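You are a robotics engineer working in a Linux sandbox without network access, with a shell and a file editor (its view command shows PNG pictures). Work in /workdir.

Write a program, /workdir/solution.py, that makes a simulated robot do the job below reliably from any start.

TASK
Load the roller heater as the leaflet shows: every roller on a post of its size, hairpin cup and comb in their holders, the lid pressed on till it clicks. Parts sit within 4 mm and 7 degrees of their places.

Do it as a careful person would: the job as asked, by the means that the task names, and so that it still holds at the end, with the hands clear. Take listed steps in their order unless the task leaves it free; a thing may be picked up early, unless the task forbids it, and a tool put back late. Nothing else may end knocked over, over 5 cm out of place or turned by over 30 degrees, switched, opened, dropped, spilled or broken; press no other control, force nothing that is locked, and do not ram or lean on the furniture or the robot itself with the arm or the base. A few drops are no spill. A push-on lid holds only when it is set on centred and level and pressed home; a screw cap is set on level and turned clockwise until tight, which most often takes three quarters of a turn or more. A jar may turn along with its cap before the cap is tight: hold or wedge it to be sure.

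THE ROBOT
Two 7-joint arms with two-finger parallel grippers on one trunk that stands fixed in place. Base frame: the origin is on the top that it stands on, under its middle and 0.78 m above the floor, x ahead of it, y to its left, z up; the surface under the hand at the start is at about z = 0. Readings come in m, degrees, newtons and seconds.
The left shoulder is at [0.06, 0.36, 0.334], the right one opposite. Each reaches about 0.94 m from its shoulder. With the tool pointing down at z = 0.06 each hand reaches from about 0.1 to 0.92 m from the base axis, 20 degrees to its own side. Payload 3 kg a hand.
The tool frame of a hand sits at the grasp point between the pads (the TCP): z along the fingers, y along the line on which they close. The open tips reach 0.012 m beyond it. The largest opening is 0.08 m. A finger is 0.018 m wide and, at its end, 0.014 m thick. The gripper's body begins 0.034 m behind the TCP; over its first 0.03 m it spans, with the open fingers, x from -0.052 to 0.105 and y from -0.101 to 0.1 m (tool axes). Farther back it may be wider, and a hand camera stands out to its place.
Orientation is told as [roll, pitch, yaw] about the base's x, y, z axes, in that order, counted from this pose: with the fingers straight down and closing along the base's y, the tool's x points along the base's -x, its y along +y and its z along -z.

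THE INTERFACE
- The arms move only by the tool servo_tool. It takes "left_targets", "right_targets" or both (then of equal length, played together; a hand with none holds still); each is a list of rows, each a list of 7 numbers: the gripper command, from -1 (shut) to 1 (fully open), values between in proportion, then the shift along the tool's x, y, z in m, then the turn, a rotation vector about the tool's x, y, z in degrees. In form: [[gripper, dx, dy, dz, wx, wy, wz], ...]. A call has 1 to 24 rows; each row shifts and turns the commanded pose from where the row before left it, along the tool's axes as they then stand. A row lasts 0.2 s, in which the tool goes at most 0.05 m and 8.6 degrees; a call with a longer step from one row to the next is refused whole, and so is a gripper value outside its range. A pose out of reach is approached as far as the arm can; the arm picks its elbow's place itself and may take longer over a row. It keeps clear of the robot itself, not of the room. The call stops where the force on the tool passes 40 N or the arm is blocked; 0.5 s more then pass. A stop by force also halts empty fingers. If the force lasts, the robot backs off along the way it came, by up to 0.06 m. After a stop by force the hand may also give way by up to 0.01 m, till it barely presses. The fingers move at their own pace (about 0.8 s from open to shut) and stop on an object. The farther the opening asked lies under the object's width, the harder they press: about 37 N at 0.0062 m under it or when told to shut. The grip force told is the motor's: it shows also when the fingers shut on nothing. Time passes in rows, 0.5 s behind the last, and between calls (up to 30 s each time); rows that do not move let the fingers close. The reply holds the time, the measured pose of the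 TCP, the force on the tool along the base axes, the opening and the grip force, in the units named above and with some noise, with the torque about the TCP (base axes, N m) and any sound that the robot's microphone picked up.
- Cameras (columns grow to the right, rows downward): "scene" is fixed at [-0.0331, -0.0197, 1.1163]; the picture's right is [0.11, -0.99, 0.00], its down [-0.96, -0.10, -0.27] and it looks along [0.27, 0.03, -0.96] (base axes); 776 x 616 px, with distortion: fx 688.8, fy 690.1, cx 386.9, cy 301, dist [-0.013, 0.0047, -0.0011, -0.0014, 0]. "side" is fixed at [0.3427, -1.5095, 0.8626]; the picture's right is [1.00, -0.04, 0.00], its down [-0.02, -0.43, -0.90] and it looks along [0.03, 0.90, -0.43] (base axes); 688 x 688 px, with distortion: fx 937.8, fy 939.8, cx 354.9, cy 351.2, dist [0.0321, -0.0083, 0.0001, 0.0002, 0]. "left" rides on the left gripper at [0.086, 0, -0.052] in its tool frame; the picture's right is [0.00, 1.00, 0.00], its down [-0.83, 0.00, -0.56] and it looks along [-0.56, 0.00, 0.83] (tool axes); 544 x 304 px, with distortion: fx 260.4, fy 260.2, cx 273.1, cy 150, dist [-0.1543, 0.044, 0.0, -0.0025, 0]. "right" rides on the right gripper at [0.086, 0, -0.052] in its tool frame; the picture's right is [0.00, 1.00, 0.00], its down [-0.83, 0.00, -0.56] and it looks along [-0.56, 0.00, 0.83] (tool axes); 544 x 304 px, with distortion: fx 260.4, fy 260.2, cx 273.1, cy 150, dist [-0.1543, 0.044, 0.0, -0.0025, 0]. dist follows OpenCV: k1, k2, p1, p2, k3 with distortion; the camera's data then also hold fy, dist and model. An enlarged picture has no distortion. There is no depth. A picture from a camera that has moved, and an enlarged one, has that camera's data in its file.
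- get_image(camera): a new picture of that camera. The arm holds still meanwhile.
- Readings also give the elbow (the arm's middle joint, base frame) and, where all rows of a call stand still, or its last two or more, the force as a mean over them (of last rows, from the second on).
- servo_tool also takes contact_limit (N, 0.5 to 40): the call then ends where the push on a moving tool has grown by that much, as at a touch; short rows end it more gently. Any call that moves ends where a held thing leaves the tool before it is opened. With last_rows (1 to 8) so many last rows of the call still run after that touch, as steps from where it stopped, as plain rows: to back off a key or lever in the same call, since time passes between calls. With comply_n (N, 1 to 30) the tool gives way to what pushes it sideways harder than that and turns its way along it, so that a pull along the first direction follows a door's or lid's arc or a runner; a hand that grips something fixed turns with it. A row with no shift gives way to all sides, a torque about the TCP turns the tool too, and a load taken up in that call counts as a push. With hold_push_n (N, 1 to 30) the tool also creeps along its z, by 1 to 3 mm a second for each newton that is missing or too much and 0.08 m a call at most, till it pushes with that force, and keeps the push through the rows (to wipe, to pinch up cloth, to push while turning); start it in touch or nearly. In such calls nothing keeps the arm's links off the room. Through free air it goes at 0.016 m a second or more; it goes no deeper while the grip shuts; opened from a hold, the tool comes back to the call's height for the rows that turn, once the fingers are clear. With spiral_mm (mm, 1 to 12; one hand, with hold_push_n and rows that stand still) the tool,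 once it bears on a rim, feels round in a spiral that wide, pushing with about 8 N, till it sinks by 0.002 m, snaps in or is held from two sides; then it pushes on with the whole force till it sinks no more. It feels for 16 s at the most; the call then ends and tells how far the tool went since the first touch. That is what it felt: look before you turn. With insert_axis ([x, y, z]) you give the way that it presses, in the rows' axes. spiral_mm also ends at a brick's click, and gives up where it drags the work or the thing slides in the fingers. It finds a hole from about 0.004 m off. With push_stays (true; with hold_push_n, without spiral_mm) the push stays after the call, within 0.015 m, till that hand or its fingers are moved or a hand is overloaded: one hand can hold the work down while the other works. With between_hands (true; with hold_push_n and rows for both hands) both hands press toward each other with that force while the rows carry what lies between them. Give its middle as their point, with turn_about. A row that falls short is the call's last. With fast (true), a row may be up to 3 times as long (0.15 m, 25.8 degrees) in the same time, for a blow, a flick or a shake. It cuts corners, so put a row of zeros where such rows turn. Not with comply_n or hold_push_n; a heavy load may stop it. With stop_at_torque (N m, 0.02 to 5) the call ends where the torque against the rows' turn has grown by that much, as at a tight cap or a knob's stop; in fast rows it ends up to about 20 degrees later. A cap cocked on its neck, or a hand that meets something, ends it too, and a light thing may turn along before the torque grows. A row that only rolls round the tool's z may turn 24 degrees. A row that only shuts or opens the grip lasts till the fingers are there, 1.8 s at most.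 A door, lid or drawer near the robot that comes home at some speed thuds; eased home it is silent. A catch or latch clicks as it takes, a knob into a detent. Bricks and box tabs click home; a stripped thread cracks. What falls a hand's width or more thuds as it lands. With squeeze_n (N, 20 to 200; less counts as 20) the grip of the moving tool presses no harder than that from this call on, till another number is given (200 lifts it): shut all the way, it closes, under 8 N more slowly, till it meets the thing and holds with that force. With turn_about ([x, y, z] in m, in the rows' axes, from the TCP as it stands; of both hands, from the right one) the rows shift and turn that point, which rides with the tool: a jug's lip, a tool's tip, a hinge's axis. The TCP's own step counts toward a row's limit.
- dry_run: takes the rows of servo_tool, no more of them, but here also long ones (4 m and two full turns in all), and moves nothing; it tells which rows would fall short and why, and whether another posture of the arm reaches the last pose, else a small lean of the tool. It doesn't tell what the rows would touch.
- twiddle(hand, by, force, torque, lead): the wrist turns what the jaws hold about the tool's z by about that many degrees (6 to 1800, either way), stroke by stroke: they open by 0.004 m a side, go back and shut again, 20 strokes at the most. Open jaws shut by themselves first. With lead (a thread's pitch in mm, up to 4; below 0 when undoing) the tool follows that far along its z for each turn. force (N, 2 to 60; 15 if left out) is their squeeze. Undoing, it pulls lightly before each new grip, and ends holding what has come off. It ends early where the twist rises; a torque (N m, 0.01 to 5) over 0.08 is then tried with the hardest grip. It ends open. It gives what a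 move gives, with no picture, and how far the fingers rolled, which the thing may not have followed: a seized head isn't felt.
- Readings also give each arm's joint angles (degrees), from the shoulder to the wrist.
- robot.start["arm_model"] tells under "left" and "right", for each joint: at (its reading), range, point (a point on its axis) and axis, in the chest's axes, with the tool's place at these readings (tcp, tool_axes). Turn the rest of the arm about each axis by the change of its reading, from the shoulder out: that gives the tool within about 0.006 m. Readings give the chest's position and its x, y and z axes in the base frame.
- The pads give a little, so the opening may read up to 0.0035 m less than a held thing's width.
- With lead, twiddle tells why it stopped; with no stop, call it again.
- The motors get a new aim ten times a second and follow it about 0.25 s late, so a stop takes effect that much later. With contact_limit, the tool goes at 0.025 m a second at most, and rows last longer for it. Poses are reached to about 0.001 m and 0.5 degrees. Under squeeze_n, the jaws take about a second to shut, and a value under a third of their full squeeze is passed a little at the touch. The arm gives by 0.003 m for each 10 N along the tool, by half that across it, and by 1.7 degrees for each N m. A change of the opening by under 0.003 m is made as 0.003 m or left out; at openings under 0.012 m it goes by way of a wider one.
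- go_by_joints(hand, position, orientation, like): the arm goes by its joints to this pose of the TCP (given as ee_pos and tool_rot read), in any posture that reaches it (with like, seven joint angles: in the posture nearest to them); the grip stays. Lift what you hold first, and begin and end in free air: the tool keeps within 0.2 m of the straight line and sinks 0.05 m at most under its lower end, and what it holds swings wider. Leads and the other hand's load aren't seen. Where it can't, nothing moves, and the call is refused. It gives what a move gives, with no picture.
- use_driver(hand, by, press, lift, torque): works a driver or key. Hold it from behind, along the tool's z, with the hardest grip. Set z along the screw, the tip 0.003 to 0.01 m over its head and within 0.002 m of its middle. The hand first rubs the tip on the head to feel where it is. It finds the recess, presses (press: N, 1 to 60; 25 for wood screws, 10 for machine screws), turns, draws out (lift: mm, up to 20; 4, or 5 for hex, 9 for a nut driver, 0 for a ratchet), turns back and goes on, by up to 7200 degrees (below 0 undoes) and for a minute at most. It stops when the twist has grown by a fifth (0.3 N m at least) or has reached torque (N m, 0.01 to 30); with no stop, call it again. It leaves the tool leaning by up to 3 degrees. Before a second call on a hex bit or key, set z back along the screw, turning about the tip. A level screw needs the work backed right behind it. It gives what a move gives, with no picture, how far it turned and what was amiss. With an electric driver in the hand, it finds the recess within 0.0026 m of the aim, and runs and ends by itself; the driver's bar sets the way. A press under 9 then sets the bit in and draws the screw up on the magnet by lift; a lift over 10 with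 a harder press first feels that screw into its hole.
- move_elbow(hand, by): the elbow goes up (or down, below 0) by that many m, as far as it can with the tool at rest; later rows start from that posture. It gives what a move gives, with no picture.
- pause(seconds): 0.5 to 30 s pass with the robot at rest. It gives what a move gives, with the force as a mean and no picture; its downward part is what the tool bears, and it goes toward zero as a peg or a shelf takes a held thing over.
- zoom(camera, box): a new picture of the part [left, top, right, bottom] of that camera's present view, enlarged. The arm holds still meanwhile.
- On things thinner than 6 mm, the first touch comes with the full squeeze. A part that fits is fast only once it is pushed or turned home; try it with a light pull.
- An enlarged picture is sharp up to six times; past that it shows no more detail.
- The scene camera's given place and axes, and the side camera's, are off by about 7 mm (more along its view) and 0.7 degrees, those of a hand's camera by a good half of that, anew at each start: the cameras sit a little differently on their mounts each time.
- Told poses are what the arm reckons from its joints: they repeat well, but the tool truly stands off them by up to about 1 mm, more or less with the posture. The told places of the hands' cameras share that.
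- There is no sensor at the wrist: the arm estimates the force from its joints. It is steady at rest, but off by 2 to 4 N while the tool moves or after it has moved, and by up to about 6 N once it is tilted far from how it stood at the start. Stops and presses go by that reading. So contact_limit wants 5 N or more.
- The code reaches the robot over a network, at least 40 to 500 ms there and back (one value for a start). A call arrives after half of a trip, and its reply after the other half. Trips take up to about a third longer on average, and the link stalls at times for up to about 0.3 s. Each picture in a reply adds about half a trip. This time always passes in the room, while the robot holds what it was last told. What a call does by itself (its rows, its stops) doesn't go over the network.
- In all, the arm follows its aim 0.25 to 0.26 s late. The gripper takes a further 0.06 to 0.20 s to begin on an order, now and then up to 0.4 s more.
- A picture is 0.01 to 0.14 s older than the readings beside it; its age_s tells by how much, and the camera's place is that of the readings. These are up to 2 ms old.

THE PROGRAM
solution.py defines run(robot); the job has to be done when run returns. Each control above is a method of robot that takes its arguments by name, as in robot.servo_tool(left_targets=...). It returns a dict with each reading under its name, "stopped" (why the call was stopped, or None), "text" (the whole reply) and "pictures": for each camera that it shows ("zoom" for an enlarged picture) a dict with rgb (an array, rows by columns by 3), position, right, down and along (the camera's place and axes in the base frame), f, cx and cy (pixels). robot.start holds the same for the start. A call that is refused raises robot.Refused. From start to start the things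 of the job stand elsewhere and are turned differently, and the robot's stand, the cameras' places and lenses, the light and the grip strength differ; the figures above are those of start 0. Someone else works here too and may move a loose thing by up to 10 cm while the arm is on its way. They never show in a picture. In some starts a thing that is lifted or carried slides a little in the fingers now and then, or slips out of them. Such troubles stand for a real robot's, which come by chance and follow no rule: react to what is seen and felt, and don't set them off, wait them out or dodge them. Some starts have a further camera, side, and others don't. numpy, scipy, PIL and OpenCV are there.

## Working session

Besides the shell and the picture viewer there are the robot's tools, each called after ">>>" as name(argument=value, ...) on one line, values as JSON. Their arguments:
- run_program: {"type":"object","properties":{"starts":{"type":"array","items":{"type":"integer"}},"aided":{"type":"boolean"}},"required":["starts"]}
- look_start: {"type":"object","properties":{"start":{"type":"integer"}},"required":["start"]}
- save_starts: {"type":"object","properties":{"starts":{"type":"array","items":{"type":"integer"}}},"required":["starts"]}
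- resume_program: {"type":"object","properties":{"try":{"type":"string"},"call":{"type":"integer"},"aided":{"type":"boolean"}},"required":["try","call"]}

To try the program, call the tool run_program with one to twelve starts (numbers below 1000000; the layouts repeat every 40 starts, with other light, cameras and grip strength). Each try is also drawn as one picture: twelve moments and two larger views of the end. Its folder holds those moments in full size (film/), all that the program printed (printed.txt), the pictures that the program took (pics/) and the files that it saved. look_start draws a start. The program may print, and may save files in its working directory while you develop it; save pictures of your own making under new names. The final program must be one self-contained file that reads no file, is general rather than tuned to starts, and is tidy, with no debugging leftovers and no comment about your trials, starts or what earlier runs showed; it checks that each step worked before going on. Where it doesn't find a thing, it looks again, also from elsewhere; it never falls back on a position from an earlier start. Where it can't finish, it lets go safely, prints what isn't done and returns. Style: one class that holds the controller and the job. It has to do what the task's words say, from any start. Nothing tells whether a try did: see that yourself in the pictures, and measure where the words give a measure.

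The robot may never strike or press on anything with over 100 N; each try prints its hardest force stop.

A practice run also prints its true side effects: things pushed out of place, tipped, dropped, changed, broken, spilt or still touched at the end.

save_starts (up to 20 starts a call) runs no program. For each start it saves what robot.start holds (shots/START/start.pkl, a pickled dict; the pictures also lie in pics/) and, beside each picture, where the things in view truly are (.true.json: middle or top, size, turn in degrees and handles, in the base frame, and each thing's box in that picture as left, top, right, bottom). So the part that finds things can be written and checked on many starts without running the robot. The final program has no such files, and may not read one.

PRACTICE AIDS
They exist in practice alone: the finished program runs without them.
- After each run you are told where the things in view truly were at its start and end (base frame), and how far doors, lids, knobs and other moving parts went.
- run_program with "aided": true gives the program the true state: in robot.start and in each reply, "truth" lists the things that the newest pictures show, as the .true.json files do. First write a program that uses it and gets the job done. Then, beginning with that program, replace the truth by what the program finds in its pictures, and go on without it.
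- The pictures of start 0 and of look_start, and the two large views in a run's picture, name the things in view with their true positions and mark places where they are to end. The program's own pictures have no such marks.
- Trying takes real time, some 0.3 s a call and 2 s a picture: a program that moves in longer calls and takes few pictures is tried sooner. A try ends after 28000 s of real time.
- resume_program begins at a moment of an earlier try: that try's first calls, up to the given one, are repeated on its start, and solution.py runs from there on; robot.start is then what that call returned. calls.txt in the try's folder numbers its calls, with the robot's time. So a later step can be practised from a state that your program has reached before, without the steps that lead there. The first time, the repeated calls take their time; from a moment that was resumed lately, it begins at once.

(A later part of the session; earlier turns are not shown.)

```bash
cd /workdir; cat src/b_vision.py
```

```text
# ---------------------------------------------------------------- what things look like

# Each colour has a mix of red, green and blue in which it stands out, a range of hues and a least saturation.
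COLOURS = {
    "pink": ((0.5, -1, 0.5), (25, 50), 0.33),
    "purple": ((0.3, -1, 0.7), (54, 92), 0.33),
    "teal": ((-1, 0.6, 0.4), (160, 192), 0.45),
    "rose": ((0.75, -1, 0.25), (0, 36), 0.2),
    "trim": ((0.5, -0.9, 0.15), (0, 36), 0.2),
    "red": ((1, -0.7, -0.3), (-25, 25), 0.3),
    "brown": ((2, -2.35, 0.25), (-46, -5), 0.22),
    "green": ((-1, 0.6, 0.4), (130, 230), 0.05),
    "white": ((0.15, 0.15, 0.15), (-90, 270), 0.0),
}
MOUNT_SPREAD = np.repeat([[0.004, 0.008], [0.008, 0.013]], 3, axis=1)
# How far a thing may differ from where it is expected, along and about the three axes (m and radians).
LEVEL = np.array([0.02, 0.02, 1e-4, 1e-4, 1e-4, 0.1])
ON_GROUND = np.array([0.01, 0.01, 0.001, 1e-4, 1e-4, 0.1])
ROLLED = np.array([0.01, 0.01, 0.003, 0.05, 0.05, 0.2])
IN_FINGERS = np.array([0.004, 5e-4, 0.004, 0.005, 0.1, 0.005])
FOUND, SEEN = 0.6, 0.4
HEATER, PAD = SimpleNamespace(kind="heater"), SimpleNamespace(kind="mat")
# Distance, spin and lean of the views of the heater that fit a hand camera's mount.
SIDES = ((0.32, 0, 0), (0.24, 70, -15), (0.3, 180, 15), (0.22, -70, 15), (0.26, 180, -20))
SOLID, BAND, FACE = (0, 0, 0), (0.35, 2, 2), (2, 2, 0.25)


def prism(colour, at, half, corner, low, high, limits=SOLID, hole=False, footless=False):
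    """An upright piece with rounded corners.

    Its side, bottom and top show the colour when they face the eye by more than their limits."""
    half = np.broadcast_to(half, 2)
    count = 4 * int(np.clip(corner / 0.002, 1, 6))
    angles = (np.arange(count) + 0.5) * 2 * np.pi / count
    normals = np.column_stack([np.cos(angles), np.sin(angles)])
    rim = np.sign(normals) * (half - corner) + corner * normals
    for normal in np.array([[1, 0], [0, 1], [-1, 0], [0, -1]]):
        length = np.abs(normal[::-1]) @ half - corner
        steps = np.linspace(-length, length, int(np.ceil(np.sqrt(length / 0.0005))) + 2)[1:-1]
        rim = np.vstack([rim, normal * half + steps[:, None] * normal[::-1]])
        normals = np.vstack([normals, np.tile(normal, (len(steps), 1))])
    rim, normals = (np.pad(flat, ((0, 0), (0, 1))) for flat in (rim + at[:2], -normals if hole else normals))
    return SimpleNamespace(colour=colour, middle=np.array([*at[:2], high]), rim=rim, normals=normals, low=low, high=high,
                           limits=limits, footless=footless, tall=high - low > 0.03)


def roller_look(colour, disc, barrel):
    return [prism(colour, (0, 0), disc, disc, 0.0313, 0.0313, FACE),
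            prism(colour, (0, 0), barrel, barrel, -0.025, 0.0255, BAND)]


LOOKS = {
    "large": roller_look("pink", 0.0137, 0.0188),
    "medium": roller_look("purple", 0.0109, 0.0148),
    "small": roller_look("teal", 0.0083, 0.0112),
    "cup": [prism("rose", (0, 0), 0.0224, 0.0224, -0.021, 0.0228)],
    "comb": [prism("brown", (0, 0), (0.0023, 0.0597), 0.001, -0.005, 0.019, (0.1, 0, 0), footless=True)],
    "lid": [prism("rose", (0, 0), (0.007, 0.0305), 0.005, 0.038, 0.057),
            prism("rose", (0, 0), (0.0825, 0.131), 0.008, -0.0415, 0.0355)],
    "heater": [prism("red", (-0.086, -0.107), 0.0059, 0.0059, 0.0344, 0.0344, FACE),
               prism("white", (0, 0), BASE[:2], 0.015, 0.008, 0.0315),
               prism("trim", SEATS["comb"][0], (0.0063, 0.064), 0.001, 0.0345, SLOT_TOP),
               prism("trim", SEATS["cup"][0], 0.0273, 0.0273, 0.0415, RING_TOP),
               prism("trim", SEATS["cup"][0], 0.0242, 0.0242, 0.0415, 0.0517, hole=True)],
    "mat": [prism("green", (0, 0), MAT - 0.004, 0.001, 0, 0, FACE)],
}


def contour(kind, frames, eye):
    """Where the colours of a thing end as seen from the eye: points, outward directions, which of them show, pieces."""
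    eye = apply(back(frames[..., :3, :3]), eye - frames[..., :3, 3])[..., None, :]
    edges = []
    for index, piece in enumerate(LOOKS[kind]):
        for height, cap, limit in ((piece.low, -Z, piece.limits[1]), (piece.high, Z, piece.limits[2]))[piece.footless:]:
            points = piece.rim + height * Z
            sight = unit(eye - points)
            side = dot(sight, piece.normals) > piece.limits[0]
            edges.append((points, np.cross(Z, piece.normals), np.where(side[..., None], cap, piece.normals),
                          side != (sight @ cap > limit), index))
        if piece.tall:
            ray, inward = (piece.rim - eye) * [1, 1, 0], piece.middle - eye
            bearing = np.cross(inward, ray)[..., 2] / (dot(inward, ray) + 1e-12)
            ends = np.repeat(np.stack([bearing.argmin(-1), bearing.argmax(-1)], -1), 5, -1)
            points = piece.rim[ends] + np.tile(np.linspace(piece.low, piece.high, 7)[1:-1], 2)[:, None] * Z
            beside = (dot(ray, piece.normals) < 0).any(-1, keepdims=True) & (np.abs(unit(eye - points)[..., 2]) < 0.92)
            edges.append((points, Z, piece.rim[ends] - piece.middle * [1, 1, 0], beside, index))
    points, tangents, outward = (np.concatenate([np.broadcast_to(edge[k], edge[3].shape + (3,)) for edge in edges], -2)
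                                 for k in range(3))
    across = unit(np.cross(tangents, eye - points))
    across *= np.sign(dot(across, outward))[..., None]
    return (place_points(frames, points), across @ back(frames[..., :3, :3]), np.concatenate([e[3] for e in edges], -1),
            np.concatenate([np.full(edge[3].shape[-1], edge[4]) for edge in edges]))


def strength(rgb, kind, pieces):
    """How strongly colours show those of a thing's pieces. The comb's is cut off, so that its wooden stand drops out."""
    mixes = np.array([COLOURS[piece.colour][0] for piece in LOOKS[kind]])
    return np.maximum(dot(rgb, mixes[pieces]), 0 if kind == "comb" else -np.inf)


def has_colour(rgb, colour):
    _, (first, last), least = COLOURS[colour]
    red, green, blue = np.moveaxis(np.log(rgb + 6), -1, 0)
    hue = np.degrees(np.arctan2(blue - green, red - green))
    return ((hue - first) % 360 <= last - first) & (np.hypot(red - green, blue - green) >= least)


def tint(rgb, colour):
    return rgb @ COLOURS[colour][0] / (rgb.mean(-1) + 15)


def pixels(view, points):
    """Where points lie in a picture."""
    local = (points - view.frame[:3, 3]) @ view.frame[:3, :3]
    x, y = (local[..., k] / np.maximum(local[..., 2], 1e-3) for k in (0, 1))
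    k1, k2, p1, p2, k3 = view.dist
    r2 = np.minimum(x * x + y * y, 3)
    gain = 1 + r2 * (k1 + r2 * (k2 + r2 * k3))
    x, y = np.clip(x, -3, 3), np.clip(y, -3, 3)
    bent = [x * gain + 2 * p1 * x * y + p2 * (r2 + 2 * x * x), y * gain + p1 * (r2 + 2 * y * y) + 2 * p2 * x * y]
    return np.stack(bent, -1) * view.focus + view.centre


def colours_at(view, points):
    """The picture's colours at points, and whether these lie inside it."""
    spots = pixels(view, points).astype(np.float32)
    rgb = cv2.remap(view.rgb, spots.reshape(len(spots), -1, 2), None, cv2.INTER_LINEAR, borderMode=cv2.BORDER_REPLICATE)
    inside = ((spots > 1) & (spots < np.array(view.rgb.shape[1::-1]) - 2)).all(-1)
    return rgb.reshape(points.shape) / view.white, inside


def hidden(eye, points, balls):
    """Which points lie behind one of the spheres."""
    rays, centres = points - eye, balls[:, :3] - eye
    depth = unit(rays) @ centres.T
    return ((dot(centres, centres) - depth ** 2 < balls[:, 3] ** 2) & (depth > balls[:, 3] + 0.01)
            & (depth < norm(rays, axis=1)[:, None])).any(1)


def edge_marks(view, kind, frames, offset):
    """For each contour point of a thing at these frames: how well the picture bears it out, and the colour within."""
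    points, across, shown, pieces = contour(kind, frames, view.frame[:3, 3])
    offset = np.maximum(offset, 1.2 * norm(points - view.frame[:3, 3], axis=-1, keepdims=True) / view.focus[0])
    (inner, inside), (outer, _) = (colours_at(view, points + sign * offset * across) for sign in (-1, 1))
    contrast = (strength(inner, kind, pieces) - strength(outer, kind, pieces)) / ((inner + outer).mean(-1) / 2 + 15)
    return SimpleNamespace(points=points, shown=shown, inside=inside, pieces=pieces, inner=inner,
                           marks=np.clip(contrast / 0.08 - 0.5, 0, 1))


def edge_matches(view, kind, frame, reach, balls):
    """Contour points of a thing, each with the plane through the eye in which the picture shows that edge."""
    eye, step = view.frame[:3, 3], 0.00035
    points, across, shown, pieces = contour(kind, frame, eye)
    offsets = step * np.arange(-int(reach / step) - 6, int(reach / step) + 7)
    rgb, inside = colours_at(view, points[:, None] + offsets[:, None] * across[:, None])
    blur = max(2.0, 0.7 * norm(frame[:3, 3] - eye) / view.focus[0] / step)
    drop = -2.5 * blur * gaussian_filter1d(strength(rgb, kind, pieces[:, None]), blur, order=1, mode="nearest")
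    contrast = drop / (gaussian_filter1d(rgb.mean(-1), 2 * blur, mode="nearest") + 15)
    peaks = (drop > np.roll(drop, 1, 1)) & (drop >= np.roll(drop, -1, 1)) & (np.abs(offsets) <= reach) & inside
    merit = peaks * (contrast > 0.06) * np.minimum(contrast, 0.3) * (1 - 0.6 * np.abs(offsets) / reach)
    good = np.flatnonzero(shown & (merit.max(1) > 0) & ~hidden(eye, points, balls))
    k = merit[good].argmax(1)
    before, at, after = (drop[good, k + i] for i in (-1, 0, 1))
    found = offsets[k] + step * (after - before) / (2 * (2 * at - before - after))
    ray = unit(points[good] + found[:, None] * across[good] - eye)
    return points[good], unit(across[good] - ray * dot(ray, across[good])[:, None]), pieces[good]


def rests(kind):
    """The ways in which a thing may stand or lie: frames over a spot on the ground, and the height of its colour there."""
    first = LOOKS[kind][0].middle
    if kind == "heater":
        return [([spun(angle) @ pose(first * [-1, -1, 0]) for angle in range(0, 360, 3)], first[2])]
    radius, _, height = HALF[kind]
    ways = [([spun(angle) @ pose(height * Z) for angle in (range(0, 180, 3) if kind in FLAT else [0])], height + first[2])]
    if kind in ROLLERS:
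        ways.append(([spun(angle) @ pose(radius * Z) @ spun(90, Y) for angle in range(0, 180, 10)], 2 * radius))
    return ways


def likely_frames(view, kind, ground, count):
    """The frames over a grid of ground spots at which a picture most likely shows a thing of this kind."""
    piece, found = LOOKS[kind][0], []
    window = int(np.clip(np.ptp(piece.rim[:, 0]) / 0.003, 1, 15)) | 1
    for frames, height in rests(kind):
        rgb, inside = colours_at(view, ground + height * Z)
        mask = (has_colour(rgb, piece.colour) & inside).astype(float)
        near, far = uniform_filter(mask, window), uniform_filter(mask, 3 * window + 4)
        seeds = ground[near > 0.35][np.argsort((far - near)[near > 0.35])[:min(1500, 24000 // len(frames))]]
        if not len(seeds):
            continue
        scores = []
        for frame in frames:
            placed = np.tile(frame, (len(seeds), 1, 1))
            placed[:, :3, 3] += seeds
            edge = edge_marks(view, kind, placed, 0.005 if kind in ("lid", "heater") else 0.0025)
            scores.append((edge.marks * edge.shown * edge.inside).sum(1) / np.maximum(edge.shown.sum(1), 1))
        best, turns = np.max(scores, 0), np.argmax(scores, 0)
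        for _ in range(count):
            i = best.argmax()
            if best[i] > 0.25:
                found.append(moved(frames[turns[i]], seeds[i]))
                best[norm(seeds - seeds[i], axis=1) < 0.012] = 0
    return found


def nudge(change):
    return pose(change[:3], Rotation.from_rotvec(change[3:]).as_matrix())
```

```bash
cd /workdir; cat src/c_motion.py
```

```text
class RollerLoader:
    """Finds the heater and its parts, plans clear arm motions and loads the parts one by one."""

    def __init__(self, robot):
        self.robot = robot
        self.state = dict(robot.start)
        self.arms = {hand: make_arm(robot.start, hand) for hand in HANDS}
        self.feet = [block(np.eye(4), arm.points[0], 0.077, 0.077, 0.12, True) for arm in self.arms.values()]
        self.feet.append(block(np.eye(4), (0, 0), 0.055, 0.055, 0.12, True))
        self.opening = {hand: 0.08 for hand in HANDS}
        self.aim = {hand: self.tool(hand) for hand in HANDS}
        self.load = {hand: None for hand in HANDS}
        self.mounts = {camera: np.eye(4) for camera in ("scene", *HANDS)}
        self.whites = {camera: np.ones(3) for camera in self.mounts}
        self.heater = None
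        self.mat = None
        self.things = []
        self.prepared = False
        self.written_off = 0
        self.setbacks = 0
        self.attempt = None
        self.failures = []
        self.clicked = False
        self.random = np.random.default_rng(0)

    # ------------------------------------------------------------ readings and plain moves

    def joints(self, hand):
        return np.radians(self.state[hand + "_joint angles"])

    def tool(self, hand):
        rot = Rotation.from_euler("xyz", self.state[hand + "_tool_rot"], degrees=True).as_matrix()
        return pose(self.state[hand + "_ee_pos"], rot) @ DOWN

    def width(self, hand):
        return self.state[hand + "_gripper_width"]

    def call(self, control, **arguments):
        try:
            reply = getattr(self.robot, control)(**arguments)
        except self.robot.Refused as refusal:
            raise Setback(f"{control} was refused: {refusal}") from None
        self.state.update(reply)
        self.clicked |= any("heard" in line and ("snap" in line or "click" in line)
                            for line in reply["text"].splitlines())
        return reply

    def rows(self, hand, goal, step):
        """Rows that take the tool straight to the goal."""
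        grip = float(np.clip(self.opening[hand] / 0.04 - 1, -1, 1))
        distance, angle = apart(self.aim[hand], goal)
        aims = [between(self.aim[hand], goal, part) for part in np.linspace(0, 1, int(max(distance / step, angle / 6)) + 2)]
        changes = [inv(a) @ b for a, b in zip(aims, aims[1:])]
        return [[grip, *change[:3, 3].tolist(), *np.degrees(rotvec(change[:3, :3])).tolist()] for change in changes]

    def note_aim(self, hand, aim, play):
        """Keeps track of the commanded pose after a move, and checks that the load is still held."""
        distance, angle = apart(self.tool(hand), aim)
        self.aim[hand] = aim if distance < play and angle < 2.5 else self.tool(hand)
        self.check_load(hand)

    def servo(self, hand, goal, step=0.025, **options):
        """Moves the tool straight to the goal; tells why it stopped, or None."""
        begin, rows, stopped = self.aim[hand], self.rows(hand, goal, step), None
        while rows and not stopped:
            stopped = self.call("servo_tool", **{hand + "_targets": rows[:24]}, **options)["stopped"]
            rows = rows[24:]
        if stopped:
            way, gone = (end[:3, 3] - begin[:3, 3] for end in (goal, self.tool(hand)))
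            goal = between(begin, goal, np.clip(way @ gone / (way @ way + 1e-12), 0, 1))
        self.note_aim(hand, goal, 0.002 if stopped else 0.004)
        return stopped

    def move(self, hand, goal, step=0.025, **options):
        """A straight move that has to arrive."""
        stopped = self.servo(hand, goal, step, **options)
        distance, angle = apart(self.tool(hand), goal)
        if stopped or distance > 0.004 or angle > 2.5:
            raise Setback(f"the {hand} hand ended {distance * 1000:.0f} mm from its goal ({stopped})")

    def grip(self, hand, opening, **options):
        if abs(opening - self.opening[hand]) > 1e-4:
            self.opening[hand] = opening
            self.servo(hand, self.aim[hand], **options)

    def reachable(self, hand, goal):
        return "fall short" not in self.call("dry_run", **{hand + "_targets": self.rows(hand, goal, 0.04)})["text"]

    # ------------------------------------------------------------ clearance

    def height_at(self, spots):
        """The height of the table, the mat or the heater under the spots."""
        heights = np.zeros(spots.shape[:-1])
        for frame, half, _ in [(self.mat, np.r_[MAT, 0], False), *heater_solids(self.heater)[:2]]:
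            over = (np.abs((spots - frame[:3, 3]) @ frame[:3, :2]) < half[:2]).all(-1)
            heights = np.where(over, frame[2, 3] + half[2], heights)
        return heights

    def surroundings(self):
        """The leaflet that leans back behind the mat, and the iron and the open case beside it."""
        sheet = self.mat @ pose([0.185, 0, -MAT_TOP]) @ spun(15, Y) @ pose([0.05, 0, 0.13])
        return [(sheet, np.array([0.05, 0.5, 0.145]), False), block(self.mat, (0.11, -0.6), 0.15, 0.135, 0.08),
                block(self.mat, (0.13, -0.6), 0.13, 0.1, 0.155), block(self.mat, (0.1, -0.8), 0.25, 0.18, 0.2),
                block(self.mat, (0.3, -0.9), 0.1, 0.28, 0.46), block(self.mat, (0.65, 0), 0.2, 2.0, 1.5)]

    def solids(self, without=()):
        """Everything that stands in the room, but for the given things and what the hands hold."""
        if self.heater is None:
            return [block(np.eye(4), (1.15, 0), 1.0, 2.0, 0.3)]
        beside = any(self.height_at(thing.frame[:3, 3]) == 0 for thing in without)
        without = [*without, *(load.thing for load in self.load.values() if load)]
        solids = heater_solids(self.heater)
        for thing in self.things:
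            if not any(thing is other for other in without):
                solids += thing_solids(thing.kind, thing.frame)
        # What a thing is taken from is sunk a little, so that the fingers may come close to it.
        solids += [(pose([0, 0, -1.008]), np.array([3.0, 3.0, 1.0]), False),
                   (moved(self.mat, ((MAT_RIM if beside else -0.008) - 0.05) * Z), np.r_[MAT, 0.05], False)]
        return solids + self.surroundings()

    def body(self, hand, q, opening, load=None):
        """Spheres over the arm, the hand and its load: centres, radii and the links they ride on."""
        arm = self.arms[hand]
        frames = link_frames(arm, q)
        balls = hand_spheres(opening)
        riders = np.full(len(balls), 7)
        if load:
            extra = placed_spheres(load.thing.kind, load.grip)
            balls = np.vstack([balls, extra])
            riders = np.r_[riders, np.full(len(extra), 8)]
        links = frames[..., arm.link, :, :]
        centres = np.concatenate([apply(links[..., :3, :3], arm.centres) + links[..., :3, 3],
                                  place_points(frames[..., 7, :, :] @ arm.tool, balls[:, :3])], -2)
        return centres, np.r_[arm.radii, balls[:, 3]], np.r_[arm.link, riders]

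    def guarded(self, centres, radii):
        """Below zero where the robot would refuse to bring a hand so near to its own feet."""
        room = gap(centres, radii, self.feet) - 0.031
        return np.where(room > 0, 1.0, room)

    def clearance(self, hand, q, solids, load=None, opening=None, mates=None, bare=False):
        """For each posture of the other arm and each of this one, the least gap to the room and to the robot.

        With bare, the hand's own gap to the room is left to the caller."""
        other = OTHER[hand]
        centres, radii, link = self.body(hand, q, self.opening[hand] if opening is None else opening, load)
        outer, end, upper = link >= 3, link >= 6, (link == 1) | (link == 2)
        exposed = outer & (link < 7) if bare else outer
        own = norm(centres[:, end, None] - centres[:, None, upper], axis=-1) - radii[end, None] - radii[upper]
        least = np.min([gap(centres[:, exposed], radii[exposed], solids), own.min((1, 2)) - 0.01,
                        self.guarded(centres[:, link == 7], radii[link == 7]),
                        sphere_gap(centres[:, outer], radii[outer], MAST[:, :3], MAST[:, 3] + 0.01),
                        sphere_gap(centres[:, end], radii[end], centres[0, link == 0], radii[link == 0] + 0.005)], 0)
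        gaps = []
        for mate in [self.joints(other)] if mates is None else mates:
            others, sizes, links = self.body(other, mate, 0.04)
            sizes = sizes + np.select([links == 0, links < 7], [0.01, 0.025], -0.005)
            gaps.append(np.minimum(least, sphere_gap(centres[:, outer], radii[outer], others, sizes)))
        return np.array(gaps)

    def hand_gap(self, tools, opening, solids):
        balls = hand_spheres(opening)
        centres, radii = place_points(tools, balls[:, :3]), balls[:, 3]
        return np.min([gap(centres, radii, solids), sphere_gap(centres, radii, MAST[:, :3], MAST[:, 3]),
                       self.guarded(centres, radii)], 0)

    def approach(self, hand, goal, above, solids, mates, limit=np.inf):
        """The best posture from which the tool goes straight from above to the goal, with one for the other arm."""
        arm, best = self.arms[hand], None
        q = postures(arm, goal) if limit > 0.5 else np.empty((0, 7))
        q = q[effort(arm, q) < limit]
        if not len(q):
            return None
        q = q[np.argsort(effort(arm, q))[:30]]
        strain, room = effort(arm, q), self.clearance(hand, q, solids, None, 0.04, mates, True).max(0)
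        cost = strain + 50 * np.maximum(0, 0.03 - room)
        for i in [i for i in np.argsort(cost) if room[i] > 0][:9:2]:
            path = follow(arm, q[i], above) if cost[i] < limit else None
            if path is None:
                continue
            rooms = self.clearance(hand, path, solids, None, 0.04, mates, True).min(1)
            costs = strain[i] + 50 * np.maximum(0, 0.03 - rooms) + 0.3 * (np.arange(len(mates)) > 0)
            k = np.where(rooms > 0, costs, np.inf).argmin()
            if rooms[k] > 0 and costs[k] < limit:
                best = SimpleNamespace(hand=hand, goal=goal, above=above, q=path[-1], low=q[i], mate=mates[k],
                                       cost=costs[k], room=rooms[k])
                limit = best.cost - 0.3
        return best

    # ------------------------------------------------------------ moves through free air

    def route(self, hand, goal, margin):
        """Postures by which the arm gets to the goal posture and keeps a margin to everything, or None."""
        arm, load, solids = self.arms[hand], self.load[hand], self.solids()
        ends = np.array([self.joints(hand), goal])
        slack = self.clearance(hand, ends, solids, load)[0] - 0.002
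        if slack[1] < -0.008:
            return None
        level = load and load.thing.kind in ("cup", "lid")
        play = min(0.02, limit_room(arm, ends[0]) - 0.01)

        def clear(q):
            need = np.minimum(margin, (slack + 2 * margin * cdist(q, ends)).min(1))
            free = (self.clearance(hand, q, solids, load)[0] >= need) & (limit_room(arm, q) > play)
            return free & ((tool_pose(arm, q) @ load.grip)[:, 2, 2] > np.cos(np.radians(20))) if level else free

        def passable(a, b):
            return clear(np.linspace(a, b, int(np.abs(b - a).max() / 0.04) + 2)).all()

        if passable(*ends):
            return [goal]
        stops = [READY]
        for q, shift in product([*ends, ends.mean(0)], (0.04, 0.08, 0.14)):
            tool = tool_pose(arm, q)
            paths = (follow(arm, q, aim) for aim in (moved(tool, shift * Z), tool @ pose(-shift * Z)))
            stops += [path[-1] for path in paths if path is not None]
        mixes = self.random.dirichlet(np.full(len(stops), 0.15), 150) @ np.array(stops)
        stops = np.vstack([stops, mixes + self.random.normal(0, 1, (150, 7)) * np.linspace(0, 0.5, 150)[:, None]])
        stops = np.vstack([ends, stops[clear(stops)]])
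        lengths, checked = cdist(stops, stops) + 0.4, set()
        for _ in range(600):
            before = dijkstra(lengths, indices=1, return_predecessors=True)[1]
            path = [0]
            while before[path[-1]] >= 0:
                path.append(before[path[-1]])
            if len(path) == 1:
                break
            for a, b in sorted(set(zip(path, path[1:])) - checked, key=min):
                if not passable(stops[a], stops[b]):
                    lengths[a, b] = lengths[b, a] = np.inf
                    break
                checked.add((a, b))
            else:
                return list(stops[path[1:]])
        return None

    def swing_to(self, hand, end):
        """Goes straight by the joints to a posture; tells whether the robot took that on."""
        trace = tool_pose(self.arms[hand], np.linspace(self.joints(hand), end, 15))
        aim, trace = trace[-1], trace[:, :3, 3]
        bulge = norm(trace - np.linspace(trace[0], trace[-1], 15), axis=1).max()
        if bulge > 0.17 or trace[:, 2].min() < min(trace[0, 2], trace[-1, 2]) - 0.04:
            return False
        angles = Rotation.from_matrix((aim @ DOWN)[:3, :3]).as_euler("xyz", degrees=True)
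        try:
            stopped = self.call("go_by_joints", hand=hand, position=aim[:3, 3].tolist(), orientation=angles.tolist(),
                                like=np.degrees(end).tolist())["stopped"]
        except Setback:
            return False
        self.note_aim(hand, aim, 0 if stopped else 0.01)
        if stopped or apart(self.tool(hand), aim)[0] > 0.01:
            raise Setback(f"the {hand} arm was stopped on its way ({stopped})")
        return True

    def leg(self, hand, begin, end):
        """One leg of a route. If the robot declines it, it is halved, and once it is short, steered by the tool."""
        if self.swing_to(hand, end):
            return
        if np.abs(end - begin).max() > 0.25:
            self.leg(hand, begin, (begin + end) / 2)
            self.leg(hand, (begin + end) / 2, end)
        else:
            self.move(hand, tool_pose(self.arms[hand], end))

    def travel(self, hand, goal):
        if np.abs(goal - self.joints(hand)).max() <= 0.03:
            return
        stops = self.route(hand, goal, 0.02) or self.route(hand, goal, 0.006)
        if not stops:
            raise Setback(f"no clear way for the {hand} arm")
        for stop in stops:
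            self.leg(hand, self.joints(hand), stop)

    def arrange(self, hand, goal, mate):
        """Brings the other arm to the posture mate and then this one to its goal."""
        other = OTHER[hand]
        if np.abs(mate - self.joints(other)).max() > 0.03:
            beside = norm((self.tool(hand)[:3, 3] - self.arms[other].points[0])[:2]) < 0.3
            if beside or self.clearance(other, np.linspace(self.joints(other), mate, 20), []).min() < 0.01:
                self.travel(hand, READY)
            self.travel(other, mate)
        self.travel(hand, goal)

    def begin(self, plan):
        """Takes the arms to where a plan starts."""
        self.attempt = plan
        self.arrange(plan.hand, plan.q, plan.mate)

    def check_load(self, hand):
        load = self.load[hand]
        if load and self.width(hand) < 0.5 * load.width:
            self.load[hand] = None
            raise Setback(f"the {load.thing.kind} part slipped out of the {hand} hand")
```

```bash
cd /workdir; cat src/d_plan.py
```

```text
    # ------------------------------------------------------------ planning grasps and placings

    def best_way(self, hands, tools, costs, opening, solids, heights, least_gap):
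        """The best way to bring a hand straight down to one of the tool poses, or None.

        Ways like those that have failed are put last."""
        tools, best, bar = np.array(tools), None, np.inf
        room = np.min([self.hand_gap(moved(tools, lift * Z), opening, solids) for lift in (0, 0.01, 0.025, 0.05)], 0)
        costs = costs + tightness(room)
        ranks = np.repeat(costs[:, None], len(hands), 1)
        for failure in self.failures:
            unlike = ((((tools - failure.goal)[:, :3]) / [0.8, 0.8, 0.8, 0.05]) ** 2).sum((1, 2))
            ranks += np.outer(4 * np.exp(-unlike), [hand == failure.hand for hand in hands])
        order = [divmod(k, len(hands)) for k in np.argsort(ranks, None, "stable") if room[k // len(hands)] > least_gap]
        for i, h in order[:500]:
            for lower, height in enumerate(heights):
                above, rank = moved(tools[i], height * Z), ranks[i, h] + 0.5 * lower
                mates = [self.joints(OTHER[hands[h]]), *PARKS] if self.load[hands[h]] else PARKS
                plan = self.approach(hands[h], tools[i], above, solids, mates, bar - rank)
                if plan:
                    best, bar = plan, plan.cost + rank - 0.2
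                    best.index, best.gap, best.cost = i, room[i], plan.cost + costs[i]
                    break
        return best

    def pick(self, thing, grasps, without=()):
        """The best way to take the thing with one of the grasps, or None."""
        if not grasps:
            return None
        frames, costs = (np.array(column) for column in zip(*grasps))
        opening = span(thing.kind, frames[0]) + 0.016
        solids = self.solids([thing, *without])
        plan = self.best_way(HANDS, thing.frame @ frames, costs, opening, solids, (0.11, 0.075, 0.05), 0.002)
        if plan:
            plan.thing, plan.grasp, plan.opening, plan.clear_of = thing, frames[plan.index], opening, None
        return plan

    def seat_frame(self, kind, index):
        return self.heater @ pose(np.add(SEATS[kind][index], HALF[kind][2] * Z))

    def free_seats(self, kind):
        taken = {thing.seat for thing in self.things if thing.kind == kind}
        return [index for index in range(len(SEATS[kind])) if index not in taken]

    def seat_choices(self, kind, grip):
        """Free seats, turns and heights of release for a held thing, with the tool's poses and their costs."""
        spins = (0, 180) if kind in FLAT else range(0, 360, 15)
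        lean = np.degrees(np.arccos(np.clip(-grip[2, 2], -1, 1)))
        choices = list(product(self.free_seats(kind), spins, RELEASE.get(kind, (0, 0.012)))) if lean < 52 else []
        tools = [moved(self.seat_frame(kind, seat), lift * Z) @ spun(spin) @ inv(grip) for seat, spin, lift in choices]
        return choices, np.array(tools), np.array([0.5 * seat + 250 * lift + lean / 12 for seat, _, lift in choices])

    def seating(self, hand):
        """The best way to bring what the hand holds to a free seat, or None."""
        thing, grip = self.load[hand].thing, self.load[hand].grip
        choices, tools, costs = self.seat_choices(thing.kind, grip)
        height = CARRY_HEIGHT - MAT_TOP - SEATS[thing.kind][0][2]
        opening = self.load[hand].breadth + 0.006
        plan = choices and self.best_way([hand], tools, costs, opening, self.solids(), (height,), 0.001)
        if plan:
            plan.seat, plan.spin, plan.lift = choices[plan.index]
        return plan

    def rated_grasps(self, thing):
        """Grasps with the cost of what follows: going to the seat, passing the thing on, or setting it down."""
        kind, solids, extras, rated = thing.kind, self.solids([thing]), {}, []
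        for grasp, cost in grasps_on(kind, thing.frame):
            grip = settled(kind, inv(grasp))
            key = tuple(np.round(grip[:3, 2:], 3).ravel())
            if key not in extras:
                _, tools, costs = self.seat_choices(kind, grip)
                room = self.hand_gap(tools, span(kind, grasp) + 0.006, solids) if len(tools) else costs
                extras[key] = min([*(costs + tightness(room))[room > 0.003],
                                   *(PASSING_COST + extra for _, extra in takeovers(kind, inv(grip))),
                                   np.inf if kind in FLAT else DETOUR_COST])
            if extras[key] < np.inf:
                rated.append((grasp, cost + extras[key]))
        return rated

    def choose(self, things):
        """A way to take one of the things, or else to take away something that is in the way."""
        choices = [(thing, self.rated_grasps(thing)) for thing in things]
        choices += [(thing, lengthwise_grasps(thing.kind, thing.frame)) for thing in things]
        best = None
        for thing, grasps in choices:
            plan = self.pick(thing, grasps)
            if plan and plan.cost < EASY:
                return plan
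            best = plan if plan and (not best or plan.cost < best.cost) else best
        for (thing, grasps), other in product(choices, self.things):
            near = apart(thing.frame, other.frame)[0] < 0.1 + HALF[other.kind][0]
            if near and other.seat is None and other is not thing and other.kind != "comb":
                extra = PASSING_COST if other.kind == "lid" else DETOUR_COST
                wanted = self.pick(thing, grasps, [other])
                if wanted and (not best or wanted.cost + extra < best.cost):
                    plan = self.pick(other, grasps_on(other.kind, other.frame))
                    if plan:
                        best, plan.clear_of, plan.cost = plan, wanted, wanted.cost + extra
        if not best:
            raise Setback(f"no way to take the {things[0].kind} part")
        return best

    def meeting(self, giver):
        """The best postures of both arms for passing the load to the other hand, or None."""
        taker, solids = OTHER[giver], self.solids()
        grasp = inv(self.load[giver].grip)
        tops = sorted(takeovers(self.load[giver].thing.kind, grasp), key=lambda top: top[1])[:8]
        choices, best = [], None
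        for top, extra in tops * (240 // max(len(tops), 1)):
            # The two tools form a V, which is headed, tilted and placed at random.
            up = -unit(grasp[:3, 2] + top[:3, 2] - 0.05 * grasp[:3, 0])
            side = unit(np.cross(up, grasp[:3, 2] - top[:3, 2]))
            vee = pose(np.zeros(3), np.column_stack([np.cross(side, up), side, up]))
            x, y, z, heading, tilt, roll = self.random.uniform([-0.07, -0.15, 0.18, 0, -30, -15],
                                                               [0.02, 0.15, 0.26, 360, 30, 15])
            frame = pose([self.mat[0, 3] + x, y, z]) @ spun(heading) @ spun(tilt, Y) @ spun(roll, X) @ inv(vee)
            if self.hand_gap(frame @ np.array([grasp, top]), 0.05, solids).min() > 0.02:
                strains = [effort(self.arms[hand], postures(self.arms[hand], frame @ tool)).min(initial=99)
                           for hand, tool in ((giver, grasp), (taker, top))]
                choices.append((sum(strains) + extra, extra, frame, top))
        for bound, extra, frame, top in sorted(choices, key=lambda choice: choice[0])[:100]:
            if bound > (best.cost - 0.3 if best else 99):
                break
            offer = self.approach(giver, frame @ grasp, frame @ grasp @ pose(-0.07 * Z), solids, [PARK])
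            take = offer and self.approach(taker, frame @ top, frame @ top @ pose(-0.07 * Z), solids, [offer.low])
            if take and (not best or offer.cost + take.cost + extra < best.cost):
                ways_out = [self.clearance(a.hand, np.linspace(a.q, PARK, 30), solids, None, 0.05, [b.low]).min()
                            for a, b in ((offer, take), (take, offer))]
                if min(ways_out) > 0.01:
                    best = SimpleNamespace(offer=offer, take=take, top=top, cost=offer.cost + take.cost + extra)
        return best

    def resting(self, hand):
        """The best way to set the load down on a free part of the mat, or None."""
        load, solids = self.load[hand], self.solids()
        kind, old = load.thing.kind, load.thing.frame
        axis = np.sign(old[2, 2]) * Z if abs(old[2, 2]) > 0.7 else unit(old[:3, 2] * [1, 1, 0])
        rest = pose(np.zeros(3), Rotation.align_vectors([axis], [old[:3, 2]])[0].as_matrix() @ old[:3, :3])
        height = HALF[kind][2] if axis[2] else HALF[kind][0]
        spots = np.array([self.mat @ pose([x, y, height]) @ rest
                          for x, y in product(np.linspace(-0.105, 0.09, 14), np.linspace(-0.39, 0.39, 40))])
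        balls = thing_spheres(kind)
        centres = place_points(spots, balls[:, :3])
        room = gap(centres, balls[:, 3], [solid for solid in solids if solid[0][2, 3] > 0])
        room = np.minimum(room, gap(centres, balls[:, 3], self.feet) - 0.05)
        room[(np.abs(place_points(inv(self.mat), centres)[..., :2]) > MAT).any((1, 2))] = 0
        if load.clear_of:
            wanted = hand_spheres(load.clear_of.opening)
            for tool in (load.clear_of.goal, moved(load.clear_of.goal, 0.04 * Z)):
                room = np.minimum(room, sphere_gap(centres, balls[:, 3], place_points(tool, wanted[:, :3]), wanted[:, 3]))
        costs = 4 * norm(spots[:, :3, 3] - old[:3, 3], axis=1) - 60 * np.minimum(room, 0.02 if kind == "lid" else 0.08)
        best = [i for i in np.argsort(costs) if room[i] > 0.008][:60]
        if not best:
            return None
        spins = [0] if kind == "lid" else range(0, 360, 30)
        frames = np.array([pose(spots[i, :3, 3]) @ spun(spin) @ pose((0, 0, 0), spots[i, :3, :3])
                           for i in best for spin in spins])
        costs = np.repeat(costs[best], len(spins))
        if not axis[2]:
            again = frames @ pose(-0.019 * Z) @ from_above(kind, frames[0])
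            costs = costs + tightness(self.hand_gap(again, 2 * height + 0.016, solids))
        heights = (0.03,) if kind == "lid" else (0.08, 0.05)
        return self.best_way([hand], frames @ inv(load.grip), costs, min(0.08, load.breadth + 0.012), solids, heights, 0.002)
```

```bash
cd /workdir; cat src/e_sight.py
```

```text
    # ------------------------------------------------------------ pictures and fitting

    def as_view(self, camera, picture):
        balls = [np.column_stack(self.body(hand, self.joints(hand), self.width(hand))[:2]) for hand in HANDS]
        told = pose(picture["position"], Rotation.from_matrix(
            np.column_stack([picture[axis] for axis in ("right", "down", "along")])).as_matrix())
        return SimpleNamespace(camera=camera, told=told, frame=told @ self.mounts[camera], white=self.whites[camera],
                               rgb=cv2.GaussianBlur(np.asarray(picture["rgb"], np.float32), (0, 0), 0.7),
                               focus=np.array([picture["f"], picture.get("fy", picture["f"])]),
                               centre=np.array([picture["cx"], picture["cy"]]), dist=picture.get("dist", np.zeros(5)),
                               robot=np.vstack(balls))

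    def look(self, camera):
        return self.as_view(camera, self.call("get_image", camera=camera)["pictures"][camera])

    def tiles(self):
        """Enlarged pictures from the scene camera that cover the mat and its surroundings."""
        whole, views = self.as_view("scene", self.robot.start["pictures"]["scene"]), []
        for spot in place_points(self.mat, [(-0.04, y, 0.03) for y in (0.39, 0.13, -0.13, -0.39)]):
            middle, half = pixels(whole, spot), 0.25 * whole.focus[0] / norm(spot - whole.frame[:3, 3])
            middle = np.clip(middle, half, np.array(whole.rgb.shape[1::-1]) - half)
            box = np.r_[middle - half, middle + half].astype(int).tolist()
            views.append(self.as_view("scene", self.call("zoom", camera="scene", box=box)["pictures"]["zoom"]))
        return views

    def peek(self, hands, targets, spins, leans, distance):
        """Takes a hand to where its camera looks at one of the targets; gives that view, or None."""
        choices = list(product(targets, spins, leans))
        tools = [viewpoint(target, distance, spin, lean) for target, spin, lean in choices]
        costs = np.array([abs(lean - leans[0]) / 15 for _, _, lean in choices])
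        plan = self.best_way(hands, tools, costs, 0.08, self.solids(), (0,), 0.02)
        if not plan:
            return None
        self.begin(plan)
        return self.look(plan.hand)

    def holder(self, thing):
        return next((hand for hand in HANDS if self.load[hand] and self.load[hand].thing is thing), None)

    def screens(self, view, thing):
        """Spheres over all that may hide the thing in a view."""
        balls = [view.robot]
        for other in self.things:
            hand = self.holder(other)
            if other is not thing:
                balls.append(placed_spheres(other.kind, self.tool(hand) @ self.load[hand].grip if hand else other.frame))
        return np.vstack(balls)

    def judge(self, thing, frame, views):
        """How well the views bear out the thing at this frame, and how much of it the best of them shows."""
        marks, seen, tinted = [], 0, thing is HEATER
        for view in views:
            edge = edge_marks(view, thing.kind, frame, 0.0014)
            used = edge.shown & edge.inside & ~hidden(view.frame[:3, 3], edge.points, self.screens(view, thing))
            marks.extend(edge.marks[used])
            seen = max(seen, used.sum() / max(edge.shown.sum(), 1))
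            for index, piece in enumerate(LOOKS[thing.kind]):
                coloured = has_colour(edge.inner[used & (edge.pieces == index)], piece.colour)
                tinted |= coloured.sum() > max(3, 0.35 * len(coloured))
        return np.mean(marks or 0) * (1 if tinted else 0.3), seen

    def fit(self, thing, frame, views, spread, reach, axes=np.eye(3), cameras=()):
        """Moves the frame until the thing's contour lies on the edges in the views.

        The spread tells how far it may shift along and turn about the axes. The mounts of the given cameras are fitted too."""
        spread = np.concatenate([spread, *(MOUNT_SPREAD[int(camera == "scene")] for camera in cameras)])
        mounts = [np.r_[self.mounts[camera][:3, 3], rotvec(self.mounts[camera][:3, :3])] for camera in cameras]
        total, screens = np.concatenate([np.zeros(6), *mounts]) / spread, [self.screens(view, thing) for view in views]
        for width in np.geomspace(reach, 0.0015, 5):
            rows, misses, noises = [], [], []
            for view, balls in zip(views, screens):
                view.frame = view.told @ self.mounts[view.camera]
                points, normals, _ = edge_matches(view, thing.kind, frame, width, balls)
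                rays, rot = points - view.frame[:3, 3], view.frame[:3, :3]
                blocks = [normals @ axes, np.cross(points - frame[:3, 3], normals) @ axes]
                for camera in cameras:
                    blocks += [-part @ rot * (camera == view.camera) for part in (normals, np.cross(rays, normals))]
                rows.append(np.hstack(blocks) * spread)
                misses.append(dot(normals, rays))
                noises.append(0.0005 + norm(rays, axis=1) / view.focus[0])
            rows, misses, noises = (np.concatenate(part) for part in (rows, misses, noises))
            change = np.zeros(len(spread))
            for scale in np.geomspace(width, width / 4, 6):
                weights = 1 / (1 + ((misses + rows @ change) / scale) ** 2) ** 2 / noises ** 2
                change = -np.linalg.solve(rows.T * weights @ rows + np.eye(len(spread)), rows.T * weights @ misses + total)
            total += change
            change *= spread
            around = pose(frame[:3, 3], axes)
            frame = around @ nudge(change[:6]) @ inv(around) @ frame
            for i, camera in enumerate(cameras, 1):
                self.mounts[camera] = self.mounts[camera] @ nudge(change[6 * i:6 * i + 6])
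            for view in views:
                view.frame = view.told @ self.mounts[view.camera]
        return frame

    def closed_end(self, thing, frame, view):
        """1 where the view shows that a roller's closed end is its frame's top, -1 where its foot, else 0."""
        eye = view.frame[:3, 3]
        side = np.sign((eye - frame[:3, 3]) @ frame[:3, 2])
        face = place_points(frame, [(x, y, side * HALF[thing.kind][2]) for x, y in product((-0.003, 0, 0.003), repeat=2)])
        rgb, inside = colours_at(view, face[None])
        facing = side * unit(eye - face[4]) @ frame[:3, 2]
        if facing < 0.3 or not inside.all() or hidden(eye, face, self.screens(view, thing)).any():
            return 0
        return side * np.sign(np.median(tint(rgb, LOOKS[thing.kind][0].colour)) - 0.18)

    def place(self, thing, frame, views, reach):
        """Fits a thing that rests near this frame: its new frame, score, how much of it shows, whether its ends are told."""
        views = [view for view in views if edge_marks(view, thing.kind, frame, 0).inside.any()]
        if not views:
            return SimpleNamespace(frame=frame, score=0, seen=0, told=False)
        frame, told = self.fit(thing, frame, views, ROLLED if thing.kind in ROLLERS else ON_GROUND, reach), 0
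        if abs(frame[2, 2]) < 0.09:
            sink = self.height_at(frame[:3, 3]) + HALF[thing.kind][0] - frame[2, 3]
            if abs(sink) < 0.006:
                frame = self.fit(thing, moved(frame, sink * Z), views, LEVEL, 0.003)
        if abs(frame[2, 2]) < 0.7:
            told = sum(self.closed_end(thing, frame, view) for view in views)
            frame = frame @ spun(180 * (told < 0), X)
        elif thing.kind in ROLLERS and frame[2, 2] > np.cos(np.radians(5)):
            frame = pose(frame[:3, 3])
        score, seen = self.judge(thing, frame, views)
        return SimpleNamespace(frame=frame, score=score, seen=seen, told=told != 0)

    # ------------------------------------------------------------ finding things

    def ground(self, kind):
        """A grid of spots on whatever a thing of this kind may rest on."""
        spots = np.stack([*np.mgrid[-0.05:0.65:0.003, -0.75:0.75:0.003], np.zeros((234, 500))], -1)
        spots[..., 2] = MAT_TOP if kind == "heater" else self.height_at(spots)
        return spots

    def missing(self, kind):
        return len(SEATS[kind]) - sum(thing.kind == kind for thing in self.things)

    def find_heater(self, views):
        ground = self.ground("heater")
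        fits = [self.place(HEATER, frame, views, 0.006) for view in views for frame in likely_frames(view, "heater", ground, 3)]
        best = max((fit for fit in fits if fit.seen > SEEN), key=lambda fit: fit.score, default=None)
        return best.frame if best and best.score > 0.5 else None

    def search(self, views):
        """Looks in the views for the things that are not known, and takes the best matches that do not overlap."""
        found = []
        for kind in filter(self.missing, SEATS):
            ground = self.ground(kind)
            frames = [frame for view in views for frame in likely_frames(view, kind, ground, self.missing(kind) + 3)]
            frames += [self.seat_frame(kind, seat) for seat in self.free_seats(kind)]
            for frame in frames:
                thing = SimpleNamespace(kind=kind, frame=frame, seat=None, told=False)
                if not self.overlaps(thing):
                    fit = self.place(thing, frame, views, 0.004)
                    thing.frame, thing.told = fit.frame, fit.told
                    found += [thing] if fit.score > FOUND / 2 else []
        while found:
            ratings = np.array([self.judge(thing, thing.frame, views) for thing in found])
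            best = (ratings[:, 0] * (ratings[:, 1] > SEEN) * (3 + ratings[:, 1])).argmax()
            if ratings[best, 0] < FOUND or ratings[best, 1] <= SEEN:
                break
            self.settle(found[best], found[best].frame)
            self.things.append(found[best])
            found = [thing for thing in found if self.missing(thing.kind) and not self.overlaps(thing)]

    def overlaps(self, thing):
        balls = placed_spheres(thing.kind, thing.frame)
        others = [other for other in self.things if not self.holder(other) and (thing.kind == "lid") == (other.kind == "lid")]
        solids = [thing_solids(other.kind, other.frame)[0] for other in others]
        return gap(balls[:, :3], balls[:, 3], solids) < -0.005 or gap(thing.frame[None, :3, 3], 0, self.surroundings()) < 0

    def settle(self, thing, frame):
        """Notes where a thing is and whether that is one of its seats."""
        thing.frame, thing.seat = frame, None
        for index in range(len(SEATS[thing.kind])):
            seat = self.seat_frame(thing.kind, index)
            square = thing.kind not in FLAT or abs(frame[:3, 0] @ seat[:3, 1]) < 0.08
            fast = thing.kind != "lid" or self.clicked
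            if norm(frame[:3, 3] - seat[:3, 3]) < 0.006 and frame[2, 2] > 0.98 and square and fast:
                thing.frame, thing.seat = seat, index

    def recheck(self, things, views):
        """Fits known things anew, and forgets and returns those that the views show to be gone."""
        gone = []
        for thing in things:
            if thing.seat is not None and self.judge(thing, thing.frame, views)[0] > FOUND - 0.1:
                continue
            fit = self.place(thing, thing.frame, views, 0.005)
            if fit.seen > SEEN and fit.score > FOUND - 0.1:
                self.settle(thing, fit.frame)
                thing.told |= fit.told
            elif fit.seen > SEEN + 0.2:
                gone.append(thing)
        self.things = [thing for thing in self.things if not any(thing is other for other in gone)]
        return gone

    def move_heater(self, frame):
        self.heater = frame
        for thing in self.things:
            if thing.seat is not None:
                thing.frame = self.seat_frame(thing.kind, thing.seat)

    def sight_heater(self, views):
        """Follows the heater if it has been moved."""
        fit = self.place(HEATER, self.heater, views, 0.006)
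        if fit.seen > SEEN / 2 and fit.score < 0.4:
            frame = self.find_heater(self.tiles())
            if frame is not None and apart(frame, self.heater)[0] > 0.003:
                self.move_heater(frame)
                raise Setback("the heater has been moved")
        elif fit.score > self.judge(HEATER, self.heater, views)[0] + 0.05:
            self.move_heater(fit.frame)

    def balance(self, views):
        """Sets each camera's white by the bare front of the heater."""
        plain = place_points(self.heater, [[(x, y, BASE[2]) for x in (-0.103, -0.068) for y in np.linspace(-0.12, 0.12, 9)]])
        for camera in self.whites:
            samples = (colours_at(view, plain) for view in views if view.camera == camera)
            white = np.median(np.vstack([np.ones((1, 3)), *(rgb[inside & (rgb.max(-1) < 245)] for rgb, inside in samples)]), 0)
            self.whites[camera] *= (white + 6) / (white + 6).mean()

    def prepare(self):
        """Finds the heater and the mat, and looks at the heater from several sides."""
        self.heater, self.things = None, []
        self.park(PARKS[self.setbacks % 3])
        view = self.look("scene")
        rough = self.find_heater([view])
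        if rough is None:
            raise Setback("the heater is not to be seen")
        self.heater = self.fit(HEATER, rough, [view], LEVEL, 0.008, cameras=["scene"])
        self.mat = self.fit(PAD, self.heater @ pose(0.028 * X), [view], LEVEL, 0.03)
        tiles = self.tiles()
        self.balance(tiles)
        self.search(tiles)
        views = [self.peek([hand], [self.heater[:3, 3] + 0.04 * Z], range(spin - 30, spin + 31, 20), [lean], distance)
                 for hand, (distance, spin, lean) in product(HANDS, SIDES)]
        self.calibrate(tiles, [view for view in views if view])

    def calibrate(self, tiles, views):
        """Fits the heater's place and the mounts of all cameras to the views of it."""
        found = (self.find_heater([view]) for view in views)
        heater = next((frame for frame in found if frame is not None), None)
        if heater is None:
            raise Setback("the hands' cameras do not find the heater")
        shift = heater @ inv(self.heater)
        self.heater, self.mat, self.things = moved(heater, (MAT_TOP - heater[2, 3]) * Z), shift @ self.mat, []
        self.mounts["scene"] = inv(tiles[0].told) @ shift @ tiles[0].frame
        self.balance(views)
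        for reach in (0.014, 0.004):
            self.heater = self.fit(HEATER, self.heater, views + tiles, LEVEL, reach, cameras=list(self.mounts))
        self.mat = self.fit(PAD, moved(self.mat, (MAT_TOP - self.mat[2, 3]) * Z), tiles, LEVEL, 0.012)
        if min(self.judge(HEATER, self.heater, [view for view in views if view.camera == hand])[0] for hand in HANDS) < FOUND:
            raise Setback("the cameras do not agree on the heater")
        self.prepared = True

    def survey(self):
        """Checks on everything from the scene camera; what that does not show, the hands look for."""
        views = self.tiles()
        self.sight_heater(views)
        cover = [thing for thing in self.things if thing.kind == "lid" and apart(thing.frame, self.heater)[0] < 0.12]
        self.recheck(cover or self.things, views)
        self.search(views)
        spots = place_points(self.mat, list(product((-0.2, -0.03, 0.14), (-0.48, -0.3, -0.1, 0.1, 0.3, 0.48), [0.03])))
        around = np.array(list(product((-0.06, 0, 0.06), (-0.06, 0, 0.06), [0])))
        shade = [hidden(views[0].frame[:3, 3], spot + around, views[0].robot).sum() for spot in spots]
        for spot in spots[np.argsort(np.negative(shade), kind="stable")]:
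            if sum(map(self.missing, SEATS)) <= self.written_off:
                break
            view = self.peek(HANDS, [spot], range(0, 360, 30), (15, 0, 30, -15), 0.27)
            known = len(self.things)
            self.search([view] if view else [])
            self.recheck(self.things[known:], views)
        self.written_off = sum(map(self.missing, SEATS))

    def inspect(self, thing):
        """Looks at the ends of a lying roller until it is plain which is the closed one."""
        heading = np.degrees(np.arctan2(thing.frame[1, 2], thing.frame[0, 2]))
        for spins, distance in product([(0, 180, 25, -25, 155, 205), (0, 35, -35), (180, 145, 215)], (0.22, 0.3)):
            if thing.told:
                return
            view = self.peek(HANDS, [thing.frame[:3, 3]], heading + np.array(spins), (-12, 0, -24), distance)
            if view and self.recheck([thing], [view]):
                raise Setback(f"the {thing.kind} part is not where it was")
        if not thing.told:
            raise Setback(f"the ends of a {thing.kind} roller are not to be seen")

    def sight(self, thing, views, required=True):
        """Fits the thing that is to be taken, and its neighbours, to the views from close by."""
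        before = thing.frame
        fit = self.place(thing, thing.frame, views, 0.007)
        score, seen = self.judge(thing, fit.frame, views[-1:])
        if score < FOUND - 0.1 and (required or seen > SEEN) or fit.frame[:3, 2] @ before[:3, 2] < 0:
            thing.frame = fit.frame if score > FOUND else before
            raise Setback(f"the {thing.kind} part is not as it was")
        if seen > SEEN / 2:
            thing.frame = fit.frame
        near = [other for other in self.things if other is not thing and other.seat is None
                and apart(other.frame, before)[0] < 0.1]
        if not self.setbacks and self.recheck(near, views[-1:]):
            raise Setback(f"something near the {thing.kind} part has been moved")

    def sight_load(self, hand, views):
        """Follows the load if it has slid in the fingers."""
        load, tool = self.load[hand], self.tool(hand)
        before = tool @ load.grip
        frame = self.fit(load.thing, before, views, IN_FINGERS, 0.008, tool[:3, :3])
        if self.judge(load.thing, frame, views)[0] > max(FOUND - 0.1, self.judge(load.thing, before, views)[0] + 0.05):
            load.grip = settled(load.thing.kind, inv(tool) @ frame)
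```

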